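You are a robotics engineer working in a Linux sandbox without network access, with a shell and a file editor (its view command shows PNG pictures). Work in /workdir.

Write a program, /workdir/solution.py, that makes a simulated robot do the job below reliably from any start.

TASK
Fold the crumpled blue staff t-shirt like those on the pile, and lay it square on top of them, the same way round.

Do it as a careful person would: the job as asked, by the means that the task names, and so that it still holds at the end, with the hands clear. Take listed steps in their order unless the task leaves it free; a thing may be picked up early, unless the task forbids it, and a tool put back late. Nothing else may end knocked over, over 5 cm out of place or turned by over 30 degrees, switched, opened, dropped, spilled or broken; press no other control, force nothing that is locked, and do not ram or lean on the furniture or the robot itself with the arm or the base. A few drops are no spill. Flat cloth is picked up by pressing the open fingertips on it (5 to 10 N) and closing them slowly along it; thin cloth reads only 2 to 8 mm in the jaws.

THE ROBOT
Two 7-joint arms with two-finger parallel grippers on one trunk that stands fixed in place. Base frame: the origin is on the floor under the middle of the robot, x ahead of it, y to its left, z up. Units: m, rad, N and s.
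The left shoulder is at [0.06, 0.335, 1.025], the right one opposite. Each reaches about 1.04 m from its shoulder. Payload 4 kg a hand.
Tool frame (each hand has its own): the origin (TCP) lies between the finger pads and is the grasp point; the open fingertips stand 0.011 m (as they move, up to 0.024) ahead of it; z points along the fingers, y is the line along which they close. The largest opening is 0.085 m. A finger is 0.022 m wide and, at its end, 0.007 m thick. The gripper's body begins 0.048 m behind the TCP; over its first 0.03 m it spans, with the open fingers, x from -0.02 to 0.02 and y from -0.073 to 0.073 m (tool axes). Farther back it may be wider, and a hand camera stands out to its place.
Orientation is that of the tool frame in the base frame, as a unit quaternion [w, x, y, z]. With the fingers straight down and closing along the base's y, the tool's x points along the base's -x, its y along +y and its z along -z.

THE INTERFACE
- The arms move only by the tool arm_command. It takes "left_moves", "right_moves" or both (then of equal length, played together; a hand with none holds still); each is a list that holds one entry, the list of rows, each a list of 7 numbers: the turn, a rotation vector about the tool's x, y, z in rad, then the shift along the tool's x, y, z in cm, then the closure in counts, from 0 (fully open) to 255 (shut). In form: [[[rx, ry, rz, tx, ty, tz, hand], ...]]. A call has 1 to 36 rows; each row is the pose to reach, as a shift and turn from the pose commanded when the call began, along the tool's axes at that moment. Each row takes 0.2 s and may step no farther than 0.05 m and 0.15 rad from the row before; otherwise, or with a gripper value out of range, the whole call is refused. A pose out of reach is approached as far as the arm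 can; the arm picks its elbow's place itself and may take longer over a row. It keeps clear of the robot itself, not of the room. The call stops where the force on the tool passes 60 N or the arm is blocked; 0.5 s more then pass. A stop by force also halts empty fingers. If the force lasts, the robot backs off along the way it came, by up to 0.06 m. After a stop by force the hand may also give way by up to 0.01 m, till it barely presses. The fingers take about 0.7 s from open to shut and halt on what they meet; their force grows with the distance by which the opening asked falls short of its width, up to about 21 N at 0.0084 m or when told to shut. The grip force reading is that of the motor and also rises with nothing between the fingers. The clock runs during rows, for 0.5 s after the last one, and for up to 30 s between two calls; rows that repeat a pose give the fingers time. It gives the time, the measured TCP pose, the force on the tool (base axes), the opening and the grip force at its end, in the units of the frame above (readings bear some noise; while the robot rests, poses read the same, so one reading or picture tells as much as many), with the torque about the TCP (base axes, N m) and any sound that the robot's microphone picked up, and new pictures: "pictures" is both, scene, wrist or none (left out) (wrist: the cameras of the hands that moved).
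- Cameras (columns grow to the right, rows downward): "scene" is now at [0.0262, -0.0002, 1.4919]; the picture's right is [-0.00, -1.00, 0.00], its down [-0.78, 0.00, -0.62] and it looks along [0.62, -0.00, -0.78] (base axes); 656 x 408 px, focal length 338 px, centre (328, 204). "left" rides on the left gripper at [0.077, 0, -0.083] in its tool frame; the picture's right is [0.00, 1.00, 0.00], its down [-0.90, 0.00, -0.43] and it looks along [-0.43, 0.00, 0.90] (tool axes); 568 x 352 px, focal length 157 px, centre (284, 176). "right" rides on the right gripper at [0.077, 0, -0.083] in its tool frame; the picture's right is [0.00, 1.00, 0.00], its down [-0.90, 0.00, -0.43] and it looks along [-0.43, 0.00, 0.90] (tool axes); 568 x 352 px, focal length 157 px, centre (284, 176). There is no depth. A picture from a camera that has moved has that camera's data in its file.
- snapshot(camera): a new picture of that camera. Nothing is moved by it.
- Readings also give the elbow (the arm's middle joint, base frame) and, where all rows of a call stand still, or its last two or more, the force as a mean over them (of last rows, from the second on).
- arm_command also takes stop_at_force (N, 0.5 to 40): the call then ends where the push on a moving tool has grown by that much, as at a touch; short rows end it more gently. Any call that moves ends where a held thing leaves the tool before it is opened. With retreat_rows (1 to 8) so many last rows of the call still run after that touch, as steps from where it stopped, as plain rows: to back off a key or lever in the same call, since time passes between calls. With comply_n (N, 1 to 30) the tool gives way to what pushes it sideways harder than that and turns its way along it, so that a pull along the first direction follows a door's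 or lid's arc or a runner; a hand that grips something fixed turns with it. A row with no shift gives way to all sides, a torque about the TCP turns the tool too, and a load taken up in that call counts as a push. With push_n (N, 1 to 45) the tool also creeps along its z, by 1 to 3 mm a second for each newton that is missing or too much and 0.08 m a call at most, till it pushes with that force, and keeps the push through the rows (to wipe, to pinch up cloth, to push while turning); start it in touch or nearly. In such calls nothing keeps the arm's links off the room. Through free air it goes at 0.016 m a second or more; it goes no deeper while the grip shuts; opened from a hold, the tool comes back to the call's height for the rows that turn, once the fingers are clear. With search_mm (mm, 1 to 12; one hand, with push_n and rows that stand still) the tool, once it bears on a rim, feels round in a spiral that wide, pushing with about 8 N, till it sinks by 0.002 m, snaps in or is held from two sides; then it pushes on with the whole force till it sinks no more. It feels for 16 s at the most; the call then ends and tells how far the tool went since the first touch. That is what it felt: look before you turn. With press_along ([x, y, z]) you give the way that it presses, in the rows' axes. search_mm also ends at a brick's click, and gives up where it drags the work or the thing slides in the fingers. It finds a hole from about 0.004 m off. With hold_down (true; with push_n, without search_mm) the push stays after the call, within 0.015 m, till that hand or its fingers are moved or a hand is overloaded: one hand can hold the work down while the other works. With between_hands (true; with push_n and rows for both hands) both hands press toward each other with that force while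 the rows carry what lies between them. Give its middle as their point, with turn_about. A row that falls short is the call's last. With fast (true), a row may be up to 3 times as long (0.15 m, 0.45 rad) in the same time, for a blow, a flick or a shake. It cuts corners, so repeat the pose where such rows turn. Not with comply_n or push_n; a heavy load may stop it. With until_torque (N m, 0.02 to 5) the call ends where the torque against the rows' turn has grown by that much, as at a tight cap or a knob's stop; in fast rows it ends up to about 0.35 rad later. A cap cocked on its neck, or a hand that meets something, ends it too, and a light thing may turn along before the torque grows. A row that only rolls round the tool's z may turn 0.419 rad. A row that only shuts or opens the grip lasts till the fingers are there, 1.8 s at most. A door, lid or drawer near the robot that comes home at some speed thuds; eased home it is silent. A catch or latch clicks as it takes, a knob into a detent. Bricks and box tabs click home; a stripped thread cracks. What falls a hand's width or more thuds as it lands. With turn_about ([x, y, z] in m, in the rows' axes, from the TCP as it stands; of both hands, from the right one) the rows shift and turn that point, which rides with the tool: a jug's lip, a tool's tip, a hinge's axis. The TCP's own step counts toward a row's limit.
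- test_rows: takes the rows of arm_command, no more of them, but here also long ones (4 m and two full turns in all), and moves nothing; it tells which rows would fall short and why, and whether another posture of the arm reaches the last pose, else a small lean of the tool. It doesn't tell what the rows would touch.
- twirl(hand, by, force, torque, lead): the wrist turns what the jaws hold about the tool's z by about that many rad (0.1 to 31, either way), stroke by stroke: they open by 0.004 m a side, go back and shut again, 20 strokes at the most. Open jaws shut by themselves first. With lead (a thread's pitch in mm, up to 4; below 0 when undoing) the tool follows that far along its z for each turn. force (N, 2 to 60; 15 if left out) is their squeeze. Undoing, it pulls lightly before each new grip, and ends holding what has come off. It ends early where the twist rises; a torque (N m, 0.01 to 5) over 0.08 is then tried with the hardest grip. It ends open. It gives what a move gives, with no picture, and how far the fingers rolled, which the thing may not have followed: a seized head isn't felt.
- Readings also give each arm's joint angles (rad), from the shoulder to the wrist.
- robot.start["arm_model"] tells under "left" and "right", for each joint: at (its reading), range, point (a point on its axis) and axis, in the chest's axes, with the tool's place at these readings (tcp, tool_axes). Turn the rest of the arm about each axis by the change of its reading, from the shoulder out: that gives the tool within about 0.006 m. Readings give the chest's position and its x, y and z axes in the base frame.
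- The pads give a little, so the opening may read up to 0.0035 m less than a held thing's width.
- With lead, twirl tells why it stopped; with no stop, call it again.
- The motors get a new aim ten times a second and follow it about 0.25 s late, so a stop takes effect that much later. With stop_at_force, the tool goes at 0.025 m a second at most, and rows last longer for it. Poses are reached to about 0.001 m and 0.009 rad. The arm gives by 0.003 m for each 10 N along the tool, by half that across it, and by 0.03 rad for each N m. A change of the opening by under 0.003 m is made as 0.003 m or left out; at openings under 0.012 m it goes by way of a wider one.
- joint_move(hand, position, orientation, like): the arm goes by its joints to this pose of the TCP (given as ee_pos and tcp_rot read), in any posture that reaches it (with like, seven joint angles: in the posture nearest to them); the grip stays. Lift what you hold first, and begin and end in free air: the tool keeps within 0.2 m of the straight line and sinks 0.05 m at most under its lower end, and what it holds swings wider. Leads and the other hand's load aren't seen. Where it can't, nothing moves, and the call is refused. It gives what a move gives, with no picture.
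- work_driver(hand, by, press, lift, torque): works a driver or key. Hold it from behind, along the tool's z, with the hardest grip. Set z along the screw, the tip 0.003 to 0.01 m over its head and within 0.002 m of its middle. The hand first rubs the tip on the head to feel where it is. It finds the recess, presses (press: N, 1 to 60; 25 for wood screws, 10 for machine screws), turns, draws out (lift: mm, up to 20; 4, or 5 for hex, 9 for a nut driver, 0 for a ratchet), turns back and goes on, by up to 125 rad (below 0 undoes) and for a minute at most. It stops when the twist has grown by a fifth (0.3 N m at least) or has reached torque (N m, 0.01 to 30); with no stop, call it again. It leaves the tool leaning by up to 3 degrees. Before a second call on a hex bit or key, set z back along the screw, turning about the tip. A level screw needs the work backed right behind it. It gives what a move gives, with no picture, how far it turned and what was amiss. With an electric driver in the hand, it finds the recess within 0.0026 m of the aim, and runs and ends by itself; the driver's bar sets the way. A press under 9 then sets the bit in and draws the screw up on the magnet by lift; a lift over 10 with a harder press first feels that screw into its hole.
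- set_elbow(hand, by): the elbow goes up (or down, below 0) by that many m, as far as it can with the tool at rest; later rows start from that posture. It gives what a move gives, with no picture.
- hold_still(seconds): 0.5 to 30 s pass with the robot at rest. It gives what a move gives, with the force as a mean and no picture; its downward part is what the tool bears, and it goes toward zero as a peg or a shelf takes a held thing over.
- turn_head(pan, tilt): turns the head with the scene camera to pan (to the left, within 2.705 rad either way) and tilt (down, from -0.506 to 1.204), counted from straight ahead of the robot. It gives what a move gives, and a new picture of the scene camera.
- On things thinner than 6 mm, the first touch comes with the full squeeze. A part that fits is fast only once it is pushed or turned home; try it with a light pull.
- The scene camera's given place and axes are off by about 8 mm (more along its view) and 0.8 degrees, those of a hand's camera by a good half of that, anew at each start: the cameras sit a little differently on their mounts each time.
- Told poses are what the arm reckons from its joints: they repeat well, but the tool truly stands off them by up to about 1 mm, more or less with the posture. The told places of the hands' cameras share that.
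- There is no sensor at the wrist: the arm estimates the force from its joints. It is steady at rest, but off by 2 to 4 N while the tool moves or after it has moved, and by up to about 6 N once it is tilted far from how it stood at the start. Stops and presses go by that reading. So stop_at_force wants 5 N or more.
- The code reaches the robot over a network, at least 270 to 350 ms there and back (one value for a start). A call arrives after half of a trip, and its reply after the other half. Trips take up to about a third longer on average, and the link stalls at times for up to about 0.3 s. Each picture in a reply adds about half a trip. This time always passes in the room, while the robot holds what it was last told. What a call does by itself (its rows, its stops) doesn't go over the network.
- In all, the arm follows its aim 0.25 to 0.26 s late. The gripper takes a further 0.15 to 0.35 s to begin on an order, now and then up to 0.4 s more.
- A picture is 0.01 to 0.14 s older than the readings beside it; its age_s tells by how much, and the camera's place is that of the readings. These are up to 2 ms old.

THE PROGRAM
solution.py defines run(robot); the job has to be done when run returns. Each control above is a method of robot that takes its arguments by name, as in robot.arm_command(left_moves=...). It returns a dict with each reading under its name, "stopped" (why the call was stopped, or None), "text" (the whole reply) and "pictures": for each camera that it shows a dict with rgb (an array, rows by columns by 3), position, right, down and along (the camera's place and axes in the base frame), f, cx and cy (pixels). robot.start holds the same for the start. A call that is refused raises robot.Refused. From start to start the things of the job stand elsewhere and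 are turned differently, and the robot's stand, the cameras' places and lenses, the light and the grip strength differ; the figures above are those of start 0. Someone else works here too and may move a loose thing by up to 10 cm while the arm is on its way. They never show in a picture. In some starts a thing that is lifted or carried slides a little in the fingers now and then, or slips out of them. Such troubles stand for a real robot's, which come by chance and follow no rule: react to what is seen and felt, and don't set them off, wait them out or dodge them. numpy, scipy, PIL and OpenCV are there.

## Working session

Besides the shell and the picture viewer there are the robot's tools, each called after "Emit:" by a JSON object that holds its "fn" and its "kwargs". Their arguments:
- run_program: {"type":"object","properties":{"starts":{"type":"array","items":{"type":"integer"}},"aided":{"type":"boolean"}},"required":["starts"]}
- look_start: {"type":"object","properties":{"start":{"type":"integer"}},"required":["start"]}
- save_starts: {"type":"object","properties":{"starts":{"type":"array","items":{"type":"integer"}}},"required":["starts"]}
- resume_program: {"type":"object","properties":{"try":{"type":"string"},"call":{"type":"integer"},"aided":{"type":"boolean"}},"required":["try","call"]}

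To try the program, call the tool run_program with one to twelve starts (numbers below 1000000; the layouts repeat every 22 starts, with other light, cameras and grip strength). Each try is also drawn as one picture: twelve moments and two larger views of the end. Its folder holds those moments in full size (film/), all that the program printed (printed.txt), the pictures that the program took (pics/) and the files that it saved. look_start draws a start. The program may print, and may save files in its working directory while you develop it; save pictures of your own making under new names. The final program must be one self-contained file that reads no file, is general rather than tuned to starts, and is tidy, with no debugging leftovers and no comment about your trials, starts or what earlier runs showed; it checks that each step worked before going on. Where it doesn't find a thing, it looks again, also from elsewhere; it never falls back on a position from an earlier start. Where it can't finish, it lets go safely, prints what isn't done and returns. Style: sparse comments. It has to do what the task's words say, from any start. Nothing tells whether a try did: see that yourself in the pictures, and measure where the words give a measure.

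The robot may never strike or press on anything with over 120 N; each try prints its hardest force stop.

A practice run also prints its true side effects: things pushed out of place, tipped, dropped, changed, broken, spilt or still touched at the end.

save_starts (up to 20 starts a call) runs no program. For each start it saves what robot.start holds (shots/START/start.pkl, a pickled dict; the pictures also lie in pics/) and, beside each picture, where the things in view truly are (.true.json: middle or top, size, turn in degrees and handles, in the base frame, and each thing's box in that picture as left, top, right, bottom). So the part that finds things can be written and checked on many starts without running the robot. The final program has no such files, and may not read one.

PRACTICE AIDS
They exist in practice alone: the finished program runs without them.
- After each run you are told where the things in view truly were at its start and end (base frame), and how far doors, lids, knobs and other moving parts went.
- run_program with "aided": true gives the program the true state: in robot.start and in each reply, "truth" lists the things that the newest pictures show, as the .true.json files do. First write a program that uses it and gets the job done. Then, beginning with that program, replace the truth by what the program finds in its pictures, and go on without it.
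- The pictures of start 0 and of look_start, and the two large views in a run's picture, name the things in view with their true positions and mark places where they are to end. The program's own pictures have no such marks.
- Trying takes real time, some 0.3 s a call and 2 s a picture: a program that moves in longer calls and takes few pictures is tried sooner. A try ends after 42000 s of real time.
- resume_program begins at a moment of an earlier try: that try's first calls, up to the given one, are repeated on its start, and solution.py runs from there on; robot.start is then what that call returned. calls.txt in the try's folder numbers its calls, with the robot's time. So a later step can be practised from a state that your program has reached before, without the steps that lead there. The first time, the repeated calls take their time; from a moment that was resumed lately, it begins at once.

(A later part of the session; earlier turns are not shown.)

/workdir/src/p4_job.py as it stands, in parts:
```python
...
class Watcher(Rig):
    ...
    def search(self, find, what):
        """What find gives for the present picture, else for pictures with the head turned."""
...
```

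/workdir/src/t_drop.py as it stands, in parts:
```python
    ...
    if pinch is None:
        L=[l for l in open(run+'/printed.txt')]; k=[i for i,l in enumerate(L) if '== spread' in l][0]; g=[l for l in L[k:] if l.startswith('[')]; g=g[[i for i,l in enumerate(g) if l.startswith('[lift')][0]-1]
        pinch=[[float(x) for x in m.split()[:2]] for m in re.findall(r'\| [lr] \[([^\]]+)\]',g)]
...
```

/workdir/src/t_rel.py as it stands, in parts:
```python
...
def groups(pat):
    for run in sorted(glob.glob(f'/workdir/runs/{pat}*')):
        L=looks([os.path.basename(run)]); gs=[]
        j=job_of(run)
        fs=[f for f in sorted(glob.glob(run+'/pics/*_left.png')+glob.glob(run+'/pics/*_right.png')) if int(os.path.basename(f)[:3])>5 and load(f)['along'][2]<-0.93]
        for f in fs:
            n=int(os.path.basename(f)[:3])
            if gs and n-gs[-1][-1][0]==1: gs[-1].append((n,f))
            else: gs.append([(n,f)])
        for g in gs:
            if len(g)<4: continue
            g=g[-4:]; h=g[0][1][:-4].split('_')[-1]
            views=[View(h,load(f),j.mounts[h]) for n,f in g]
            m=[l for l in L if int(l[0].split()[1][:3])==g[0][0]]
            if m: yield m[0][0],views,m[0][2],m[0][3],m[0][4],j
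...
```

View /workdir/pics/u.png

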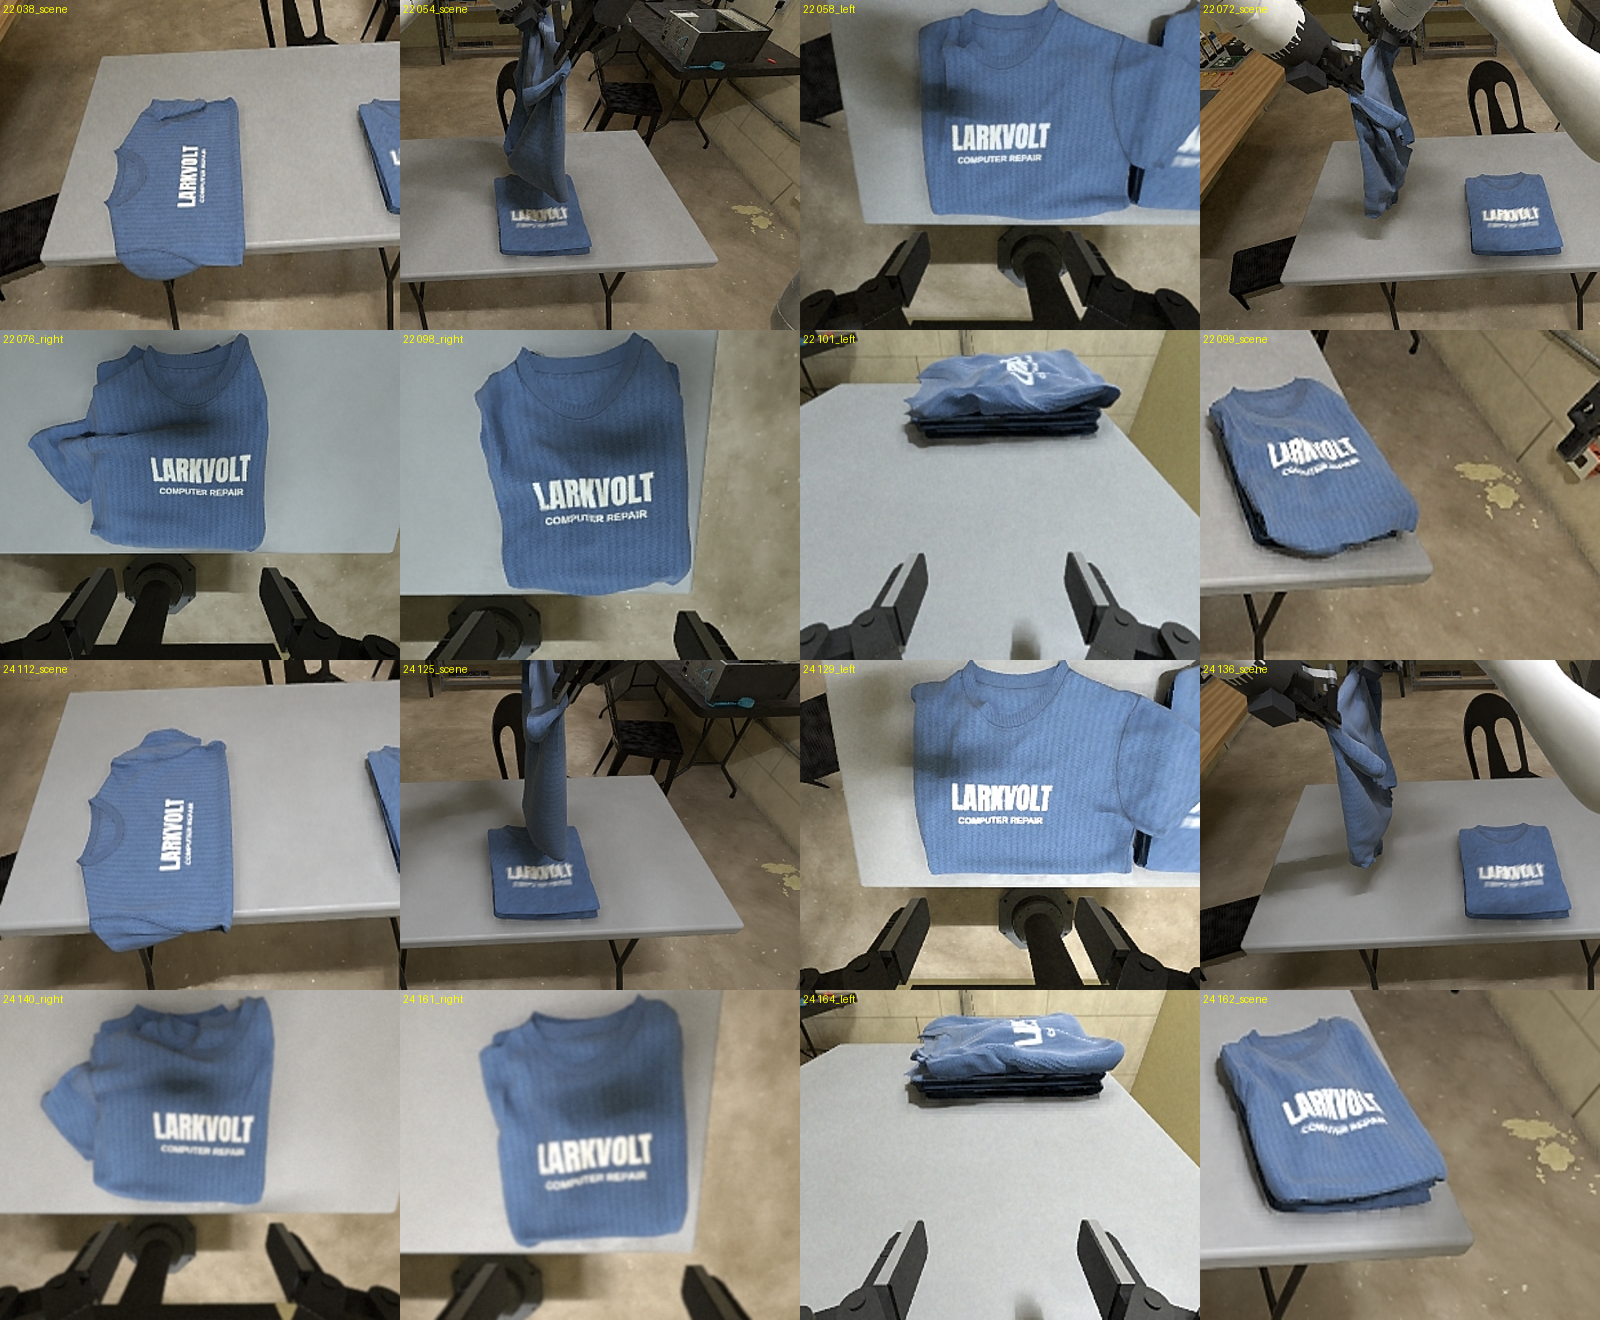

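```bash
cd /workdir; cat > dev/edges.py <<'E'
"""edges.py run...: true corners of the shirt in the frame of the pile's top slab"""
import sys,re,glob,ast,numpy as np
for pat in sys.argv[1:]:
  for run in sorted(glob.glob(f'/workdir/runs/{pat}*')):
    t=open(run+'/printed.txt').read(); print('==',run.split('/')[-1])
    last=None
    for blk in re.split(r'\n(?=\[|  ==)',t):
        if blk.startswith('  == find_pile') or blk.startswith('  == inspect'): print('     ',re.sub(r'array|np.float64|\s+',' ',blk)[:120])
        if not blk.startswith('[look]'): continue
        tm=float(re.search(r't=([\d.]+)',blk).group(1))
        ps=re.findall(r'pile (\[.*?\]) (\S+)',blk)
        c=re.search(r' corners=(\S+)',blk); c=np.array(ast.literal_eval(c.group(1))) if c else None
        s=' '.join(f'{p}{float(a)+90:+.0f}' for p,a in ps)
        if ps and ast.literal_eval(ps[0][0])[1]>-0.3 or (c is not None and c[:,1].max()<0):
            if s+str(c)!=last: print(f'  t={tm}',s, '' if c is None or c[:,1].max()>0 else c[:,:2].tolist())
        last=s+str(c)
E
python3 dev/edges.py 037 036
```

```text
== 037_start22
       == find_pile None ( ([ 0.707, -0.502]),  (1.8))
       == find_pile None ( ([ 0.708, -0.503]),  (1.7))
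       == find_pile None ( ([ 0.705, -0.183]),  (0.2))
  t=302.5  [[0.874, -0.288], [0.823, -0.037], [0.517, -0.057], [0.506, -0.331]]
       == inspect None (( ([0.043, 0.011]),  (-1.1)), ( ([ 0.705, -0.183]),  (0.2)))
  t=327.8 [0.719, -0.499, 0.769]+3 [0.723, -0.502, 0.749]+1 [[0.889, -0.587], [0.827, -0.339], [0.521, -0.373], [0.524, -0.647]]
  t=332.2  [[0.889, -0.587], [0.827, -0.339], [0.521, -0.373], [0.524, -0.647]]
       == inspect None (( ([0.043, 0.011]),  (-1.1)), ( ([ 0.716, -0.49 ]),  (2.0)))
== 037_start24
       == find_pile None ( ([ 0.709, -0.503]),  (1.6))
       == find_pile None ( ([ 0.709, -0.503]),  (1.5))
       == find_pile None ( ([ 0.706, -0.183]),  (0.3))
  t=579.7  [[0.856, -0.32], [0.816, -0.04], [0.515, -0.064], [0.524, -0.328]]
       == inspect None (( ([0.048, 0.005]),  (-2.8)), ( ([ 0.706, -0.183]),  (0.3)))
  t=604.5 [0.72, -0.498, 0.769]+3 [0.724, -0.5, 0.749]+1 [[0.875, -0.617], [0.819, -0.338], [0.52, -0.38], [0.544, -0.643]]
  t=609.2  [[0.875, -0.617], [0.819, -0.338], [0.52, -0.38], [0.544, -0.643]]
       == inspect None (( ([0.048, 0.005]),  (-2.8)), ( ([ 0.718, -0.485]),  (3.6)))
== 037_start27
       == find_pile None ( ([ 0.713, -0.508]),  (1.3))
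       == find_pile None ( ([ 0.708, -0.503]),  (1.4))
       == find_pile None ( ([ 0.706, -0.182]),  (-0.0))
  t=444.8  [[0.866, -0.319], [0.857, -0.035], [0.531, -0.052], [0.517, -0.337]]
       == inspect None (( ([0.043, 0.003]),  (2.6)), ( ([ 0.706, -0.182]),  (-0.0)))
  t=471.2  [[0.88, -0.623], [0.86, -0.339], [0.535, -0.369], [0.533, -0.655]]
       == inspect None (( ([0.043, 0.003]),  (2.6)), ( ([ 0.716, -0.491]),  (2.3)))
== 037_start28
       == find_pile None ( ([ 0.707, -0.404]),  (1.4))
       == find_pile None ( ([ 0.709, -0.405]),  (1.5))
       == find_pile None ( ([ 0.705, -0.183]),  (0.2))
  t=352.8  [[0.869, -0.305], [0.858, -0.038], [0.537, -0.051], [0.527, -0.334]]
       == inspect None (( ([ 0.043, -0.002]),  (-1.0)), ( ([ 0.705, -0.183]),  (0.2)))
  t=380.1  [[0.879, -0.514], [0.861, -0.248], [0.54, -0.27], [0.538, -0.554]]
       == inspect None (( ([ 0.043, -0.002]),  (-1.0)), ( ([ 0.713, -0.398]),  (2.2)))
== 037_start30
       == find_pile None ( ([ 0.707, -0.553]),  (2.1))
       == find_pile None ( ([ 0.706, -0.552]),  (2.2))
       == find_pile None ( ([ 0.707, -0.184]),  (-0.6))
  t=434.7  [[0.859, -0.332], [0.856, -0.047], [0.529, -0.059], [0.52, -0.319]]
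       == inspect None (( ([0.046, 0.002]),  (1.1)), ( ([ 0.707, -0.184]),  (-0.6)))
  t=461.7 [0.712, -0.55, 0.769]+4 [0.716, -0.552, 0.749]+1 [[0.871, -0.68], [0.851, -0.395], [0.526, -0.426], [0.532, -0.686]]
       == inspect None (( ([0.046, 0.002]),  (1.1)), ( ([ 0.711, -0.542]),  (2.5)))
== 037_start35
       == find_pile None ( ([ 0.702, -0.547]),  (1.6))
       == find_pile None ( ([ 0.708, -0.552]),  (1.9))
       == find_pile None ( ([ 0.705, -0.184]),  (0.3))
  t=365.9  [[0.872, -0.316], [0.847, -0.042], [0.526, -0.052], [0.534, -0.333]]
       == inspect None (( ([0.039, 0.003]),  (-2.3)), ( ([ 0.705, -0.184]),  (0.3)))
  t=394.7 [0.718, -0.549, 0.769]+4 [0.722, -0.55, 0.749]+1 [[0.868, -0.673], [0.854, -0.397], [0.533, -0.395], [0.53, -0.676]]
       == inspect None (( ([0.039, 0.003]),  (-2.3)), ( ([ 0.707, -0.533]),  (-2.0)))
== 036_start1
       == find_pile None ( ([ 0.708, -0.503]),  (1.6))
       == find_pile None ( ([ 0.707, -0.502]),  (1.7))
       == find_pile None ( ([ 0.706, -0.181]),  (0.0))
  t=287.5  [[0.869, -0.321], [0.858, -0.043], [0.531, -0.052], [0.525, -0.332]]
       == inspect None (( ([0.039, 0.01 ]),  (0.7)), ( ([ 0.706, -0.181]),  (0.0)))
  t=315.7  [[0.882, -0.631], [0.859, -0.354], [0.532, -0.378], [0.539, -0.659]]
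       == inspect None (( ([0.039, 0.01 ]),  (0.7)), ( ([ 0.713, -0.499]),  (2.7)))
== 036_start3
       == find_pile None ( ([ 0.709, -0.504]),  (1.1))
       == find_pile None ( ([ 0.71 , -0.503]),  (1.6))
       == find_pile None ( ([ 0.707, -0.184]),  (-0.1))
  t=320.8  [[0.865, -0.309], [0.857, -0.045], [0.531, -0.049], [0.518, -0.322]]
       == inspect None (( ([ 0.045, -0. ]),  (-0.9)), ( ([ 0.707, -0.184]),  (-0.1)))
  t=347.8  [[0.875, -0.611], [0.858, -0.348], [0.533, -0.363], [0.529, -0.637]]
       == inspect None (( ([ 0.045, -0. ]),  (-0.9)), ( ([ 0.713, -0.492]),  (2.0)))
== 036_start7
       == find_pile None ( ([ 0.707, -0.503]),  (1.5))
       == find_pile None ( ([ 0.707, -0.503]),  (1.5))
       == find_pile None ( ([ 0.703, -0.184]),  (0.4))
  t=340.1  [[0.86, -0.316], [0.849, -0.041], [0.523, -0.064], [0.523, -0.323]]
       == inspect None (( ([0.044, 0.002]),  (-0.9)), ( ([ 0.703, -0.184]),  (0.4)))
  t=367.3  [[0.876, -0.618], [0.854, -0.344], [0.527, -0.38], [0.54, -0.64]]
       == inspect None (( ([0.044, 0.002]),  (-0.9)), ( ([ 0.714, -0.491]),  (3.1)))
== 036_start9
       == find_pile None ( ([ 0.706, -0.502]),  (1.1))
       == find_pile None ( ([ 0.709, -0.503]),  (1.3))
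       == find_pile None ( ([ 0.711, -0.183]),  (-0.6))
  t=517.4  [[0.869, -0.327], [0.855, -0.046], [0.538, -0.056], [0.531, -0.324]]
       == inspect None (( ([0.044, 0.003]),  (-1.0)), ( ([ 0.711, -0.183]),  (-0.6)))
  t=544.8  [[0.871, -0.633], [0.851, -0.351], [0.534, -0.368], [0.533, -0.637]]
       == inspect None (( ([0.044, 0.003]),  (-1.0)), ( ([ 0.71 , -0.492]),  (0.3)))
```

```bash
cd /workdir; ls runs/037_start35/pics/*.png | xargs -n1 basename | tail -14 | tr '\n' ' '; ls runs/037_start35/film; python3 - <<'E'
from PIL import Image, ImageDraw
def im(r,n,box=None,size=(530,440)):
    i=Image.open(f'runs/037_start{r}/pics/{n}.png').convert('RGB')
    if box: i=i.crop(box)
    i=i.resize(size,Image.BICUBIC); ImageDraw.Draw(i).text((3,3),f'{r} {n}',fill=(255,255,0)); return i
import glob,os
fs=[os.path.basename(f)[:-4] for f in sorted(glob.glob('runs/037_start35/pics/*.png'))]
W=Image.new('RGB',(1590,880))
r=[f for f in fs if f.endswith('right')]; s=[f for f in fs if f.endswith('scene')]; l=[f for f in fs if f.endswith('left')]
L=[im(35,r[-5],(160,20,410,240)),im(35,r[-1],(160,20,410,240)),im(35,l[-1],(180,70,390,230)),im(35,s[-4],(300,120,480,270)),im(35,s[-3],(300,60,540,270)),im(35,s[-1],(440,120,640,280))]
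for k,i in enumerate(L): W.paste(i,(530*(k%3),440*(k//3)))
W.save('pics/u.png')
E
```

```text
088_right.png 089_right.png 090_scene.png 093_scene.png 096_scene.png 097_right.png 098_right.png 099_right.png 100_right.png 101_scene.png 105_scene.png 106_right.png 107_scene.png 109_left.png 00_0s.png
01_19s.png
02_53s.png
03_83s.png
04_104s.png
05_132s.png
06_165s.png
07_204s.png
08_233s.png
09_294s.png
10_366s.png
11_409s.png
```

View /workdir/pics/u.png

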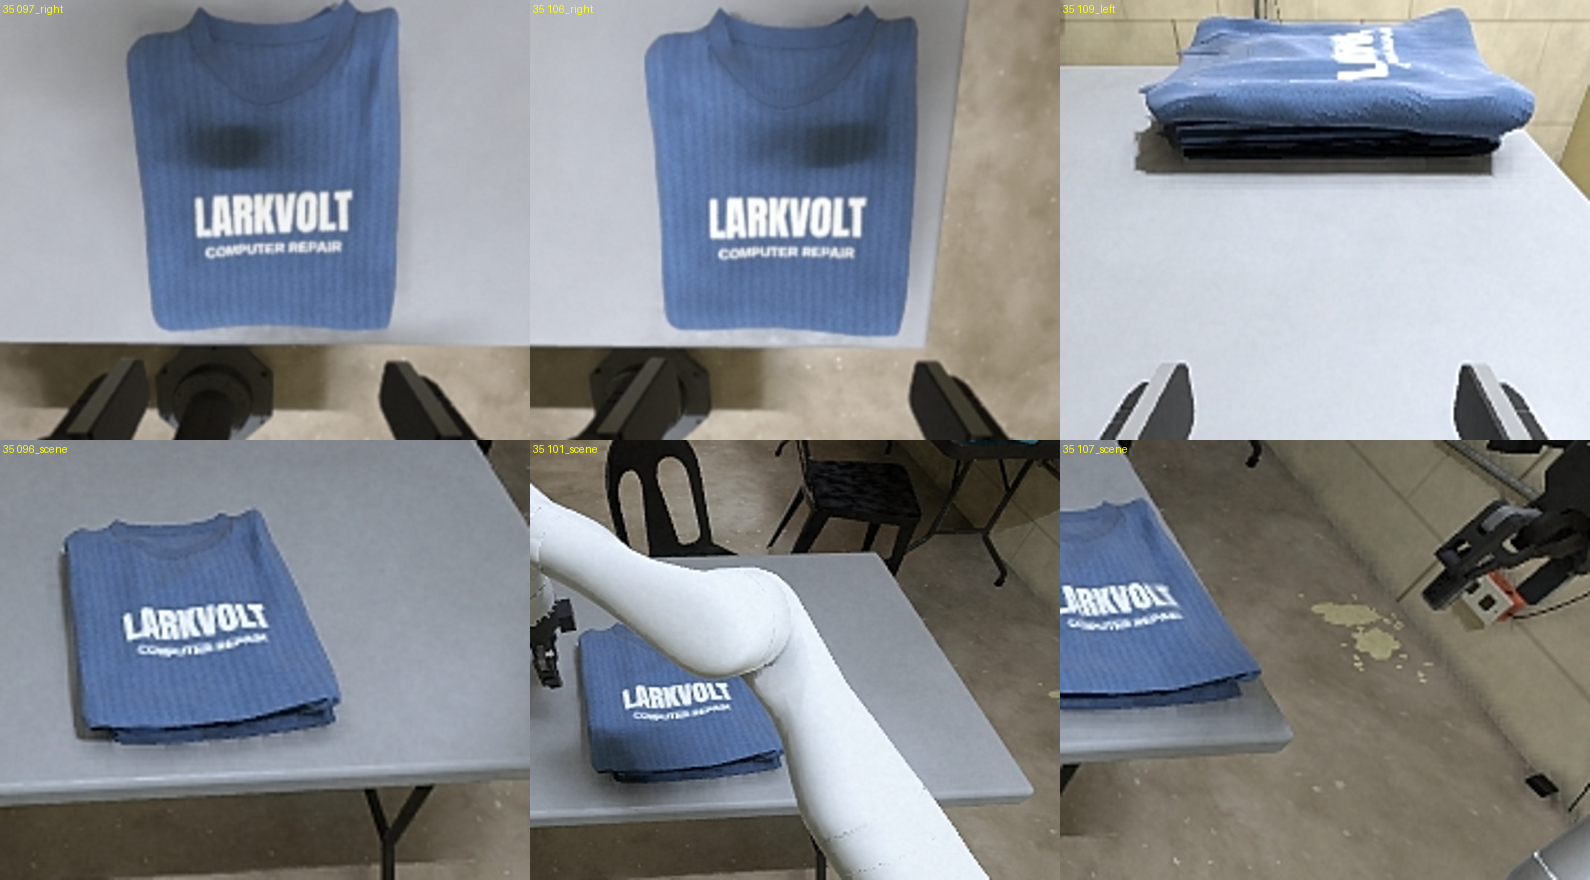

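```bash
cd /workdir; python3 - <<'E'
import re,glob,ast,numpy as np
for run in sorted(glob.glob('runs/036*')+glob.glob('runs/037*')+glob.glob('runs/028*')+glob.glob('runs/029*')):
    t=open(run+'/printed.txt').read(); own=None; out=[]
    for blk in re.split(r'\n(?=\[|  ==)',t):
        m=re.search(r'own_corners=(\S+).*neck=(\S+)',blk)
        if m: own=np.array(ast.literal_eval(m.group(1))); neck=np.array(ast.literal_eval(m.group(2)))
        if blk.startswith('  == measure_fold'):
            v=[float(x) for x in re.findall(r'-?\d+\.\d*',blk.replace('float64',''))]
            o,a,fd=np.array(v[:2]),np.radians(v[2]),v[3]; u=np.array([np.cos(a),np.sin(a)])
            h=(own[:2,:2]-o)@u
            out.append(f'fd {fd:.3f} hem-formula L {h[0]-(.456-2*fd):+.3f} R {h[1]-(.456-2*fd):+.3f} (L {h[0]:.3f} R {h[1]:.3f}) neck {(neck[:2]-o)@u:.3f}')
    print(run[5:].ljust(12),' | '.join(out))
E
```

```text
028_start8   fd 0.128 hem-formula L -0.010 R -0.104 (L 0.190 R 0.096) neck 0.216 | fd 0.131 hem-formula L +0.002 R -0.038 (L 0.196 R 0.156) neck 0.223
029_start10  fd 0.144 hem-formula L -0.108 R -0.013 (L 0.060 R 0.155) neck 0.210 | fd 0.144 hem-formula L -0.108 R -0.013 (L 0.060 R 0.155) neck 0.210 | fd 0.123 hem-formula L -0.104 R -0.009 (L 0.106 R 0.201) neck 0.209 | fd 0.123 hem-formula L -0.104 R -0.009 (L 0.106 R 0.201) neck 0.209
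029_start4   fd 0.134 hem-formula L -0.021 R -0.082 (L 0.167 R 0.106) neck 0.204 | fd 0.126 hem-formula L -0.062 R -0.034 (L 0.142 R 0.170) neck 0.210 | fd 0.126 hem-formula L -0.062 R -0.034 (L 0.142 R 0.170) neck 0.210 | fd 0.126 hem-formula L -0.010 R -0.075 (L 0.194 R 0.129) neck 0.210 | fd 0.121 hem-formula L -0.011 R -0.019 (L 0.203 R 0.195) neck 0.211
036_start1   fd 0.141 hem-formula L -0.022 R -0.048 (L 0.152 R 0.126) neck 0.214 | fd 0.143 hem-formula L -0.015 R -0.031 (L 0.155 R 0.139) neck 0.216
036_start3   fd 0.135 hem-formula L -0.014 R -0.121 (L 0.172 R 0.065) neck 0.217 | fd 0.137 hem-formula L +0.008 R -0.039 (L 0.190 R 0.143) neck 0.218
036_start7   fd 0.137 hem-formula L -0.009 R -0.027 (L 0.173 R 0.155) neck 0.214 | fd 0.138 hem-formula L -0.014 R -0.028 (L 0.166 R 0.152) neck 0.212
036_start9   fd 0.129 hem-formula L -0.017 R -0.051 (L 0.181 R 0.147) neck 0.211 | fd 0.132 hem-formula L -0.008 R -0.021 (L 0.184 R 0.171) neck 0.212
037_start22  fd 0.142 hem-formula L -0.029 R -0.051 (L 0.143 R 0.121) neck 0.215 | fd 0.155 hem-formula L -0.011 R -0.074 (L 0.135 R 0.072) neck 0.210
037_start24  fd 0.137 hem-formula L -0.012 R -0.046 (L 0.170 R 0.136) neck 0.211 | fd 0.143 hem-formula L +0.003 R -0.014 (L 0.173 R 0.156) neck 0.207
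037_start27  fd 0.133 hem-formula L -0.046 R -0.040 (L 0.144 R 0.150) neck 0.229 | fd 0.138 hem-formula L -0.007 R -0.026 (L 0.173 R 0.154) neck 0.228
037_start28  fd 0.130 hem-formula L -0.035 R -0.040 (L 0.161 R 0.156) neck 0.217 | fd 0.137 hem-formula L -0.012 R -0.024 (L 0.170 R 0.158) neck 0.224
037_start30  fd 0.134 hem-formula L -0.007 R -0.059 (L 0.181 R 0.129) neck 0.214 | fd 0.133 hem-formula L -0.011 R -0.024 (L 0.179 R 0.166) neck 0.212
037_start35  fd 0.131 hem-formula L -0.010 R -0.048 (L 0.184 R 0.146) neck 0.217 | fd 0.135 hem-formula L +0.002 R -0.032 (L 0.188 R 0.154) neck 0.212
```

```bash
cd /workdir; python3 - <<'E'
import re,glob,ast,numpy as np
for run in sorted(glob.glob('runs/036*')+glob.glob('runs/037*')):
    t=open(run+'/printed.txt').read(); own=None; armed=False
    for blk in re.split(r'\n(?=\[|  ==)',t):
        m=re.search(r'own_corners=(\S+).*neck=(\S+)',blk)
        if m: own=np.array(ast.literal_eval(m.group(1))); neck=np.array(ast.literal_eval(m.group(2)))
        if blk.startswith('  == spread'): armed=True; n0=neck; o0=own; v=[float(x) for x in re.findall(r'-?\d+\.\d*',blk.replace('float64',''))]
        if armed and blk.startswith('[grab]'):
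            ps=[[float(x) for x in p.split()] for p in re.findall(r'\| [lr] \[(.*?)\]',blk)]; g=re.findall(r'g=(\S+)',blk)
            if len(ps)==2: P=np.array(ps); G=g
        if armed and blk.startswith('[lift]'): armed=False; GL=re.findall(r'g=(\S+)',blk)
        if blk.startswith('  == measure_fold'):
            fd=[float(x) for x in re.findall(r'-?\d+\.\d*',blk.replace('float64',''))][3]
            u=(P[0]-P[1])[:2]; u/=np.linalg.norm(u); n=np.array([-u[1],u[0]])
            print(run[5:].ljust(12),f'fd {fd:.3f} neck-line {(n0[:2]-P[0,:2])@n:.3f} hem-line {(o0[:2,:2]-P[0,:2])@n} origin-neck {(np.array(v[:2])-n0[:2])@n:.3f} gaps',G,GL); break
E
```

```text
036_start1   fd 0.141 neck-line 0.338 hem-line [-0.31604694 -0.3110696 ] origin-neck 0.013 gaps ['4.3', '6.7'] ['4.1', '3.1']
036_start3   fd 0.135 neck-line 0.343 hem-line [-0.31026947 -0.31802466] origin-neck 0.007 gaps ['4.1', '5.9'] ['4.1', '3.3']
036_start7   fd 0.137 neck-line 0.341 hem-line [-0.33270497 -0.31857419] origin-neck 0.010 gaps ['6.1', '7.2'] ['6.1', '3.6']
036_start9   fd 0.129 neck-line 0.336 hem-line [-0.335431  -0.3099141] origin-neck 0.014 gaps ['5.9', '3.5'] ['3.5', '3.5']
037_start22  fd 0.142 neck-line 0.341 hem-line [-0.31782483 -0.31617285] origin-neck 0.010 gaps ['3.5', '3.2'] ['3.2', '3.2']
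037_start24  fd 0.137 neck-line 0.331 hem-line [-0.32702817 -0.31234706] origin-neck 0.019 gaps ['3.5', '5.5'] ['3.1', '3.1']
037_start27  fd 0.133 neck-line 0.343 hem-line [-0.30440718 -0.31553351] origin-neck 0.008 gaps ['2.0', '3.6'] ['3.2', '3.2']
037_start28  fd 0.130 neck-line 0.336 hem-line [-0.33090986 -0.32411618] origin-neck 0.015 gaps ['2.0', '3.6'] ['3.6', '3.2']
037_start30  fd 0.134 neck-line 0.338 hem-line [-0.33412536 -0.32652025] origin-neck 0.012 gaps ['6.8', '4.4'] ['6.0', '4.0']
037_start35  fd 0.131 neck-line 0.338 hem-line [-0.33091228 -0.30984587] origin-neck 0.013 gaps ['2.3', '6.3'] ['2.3', '3.6']
```

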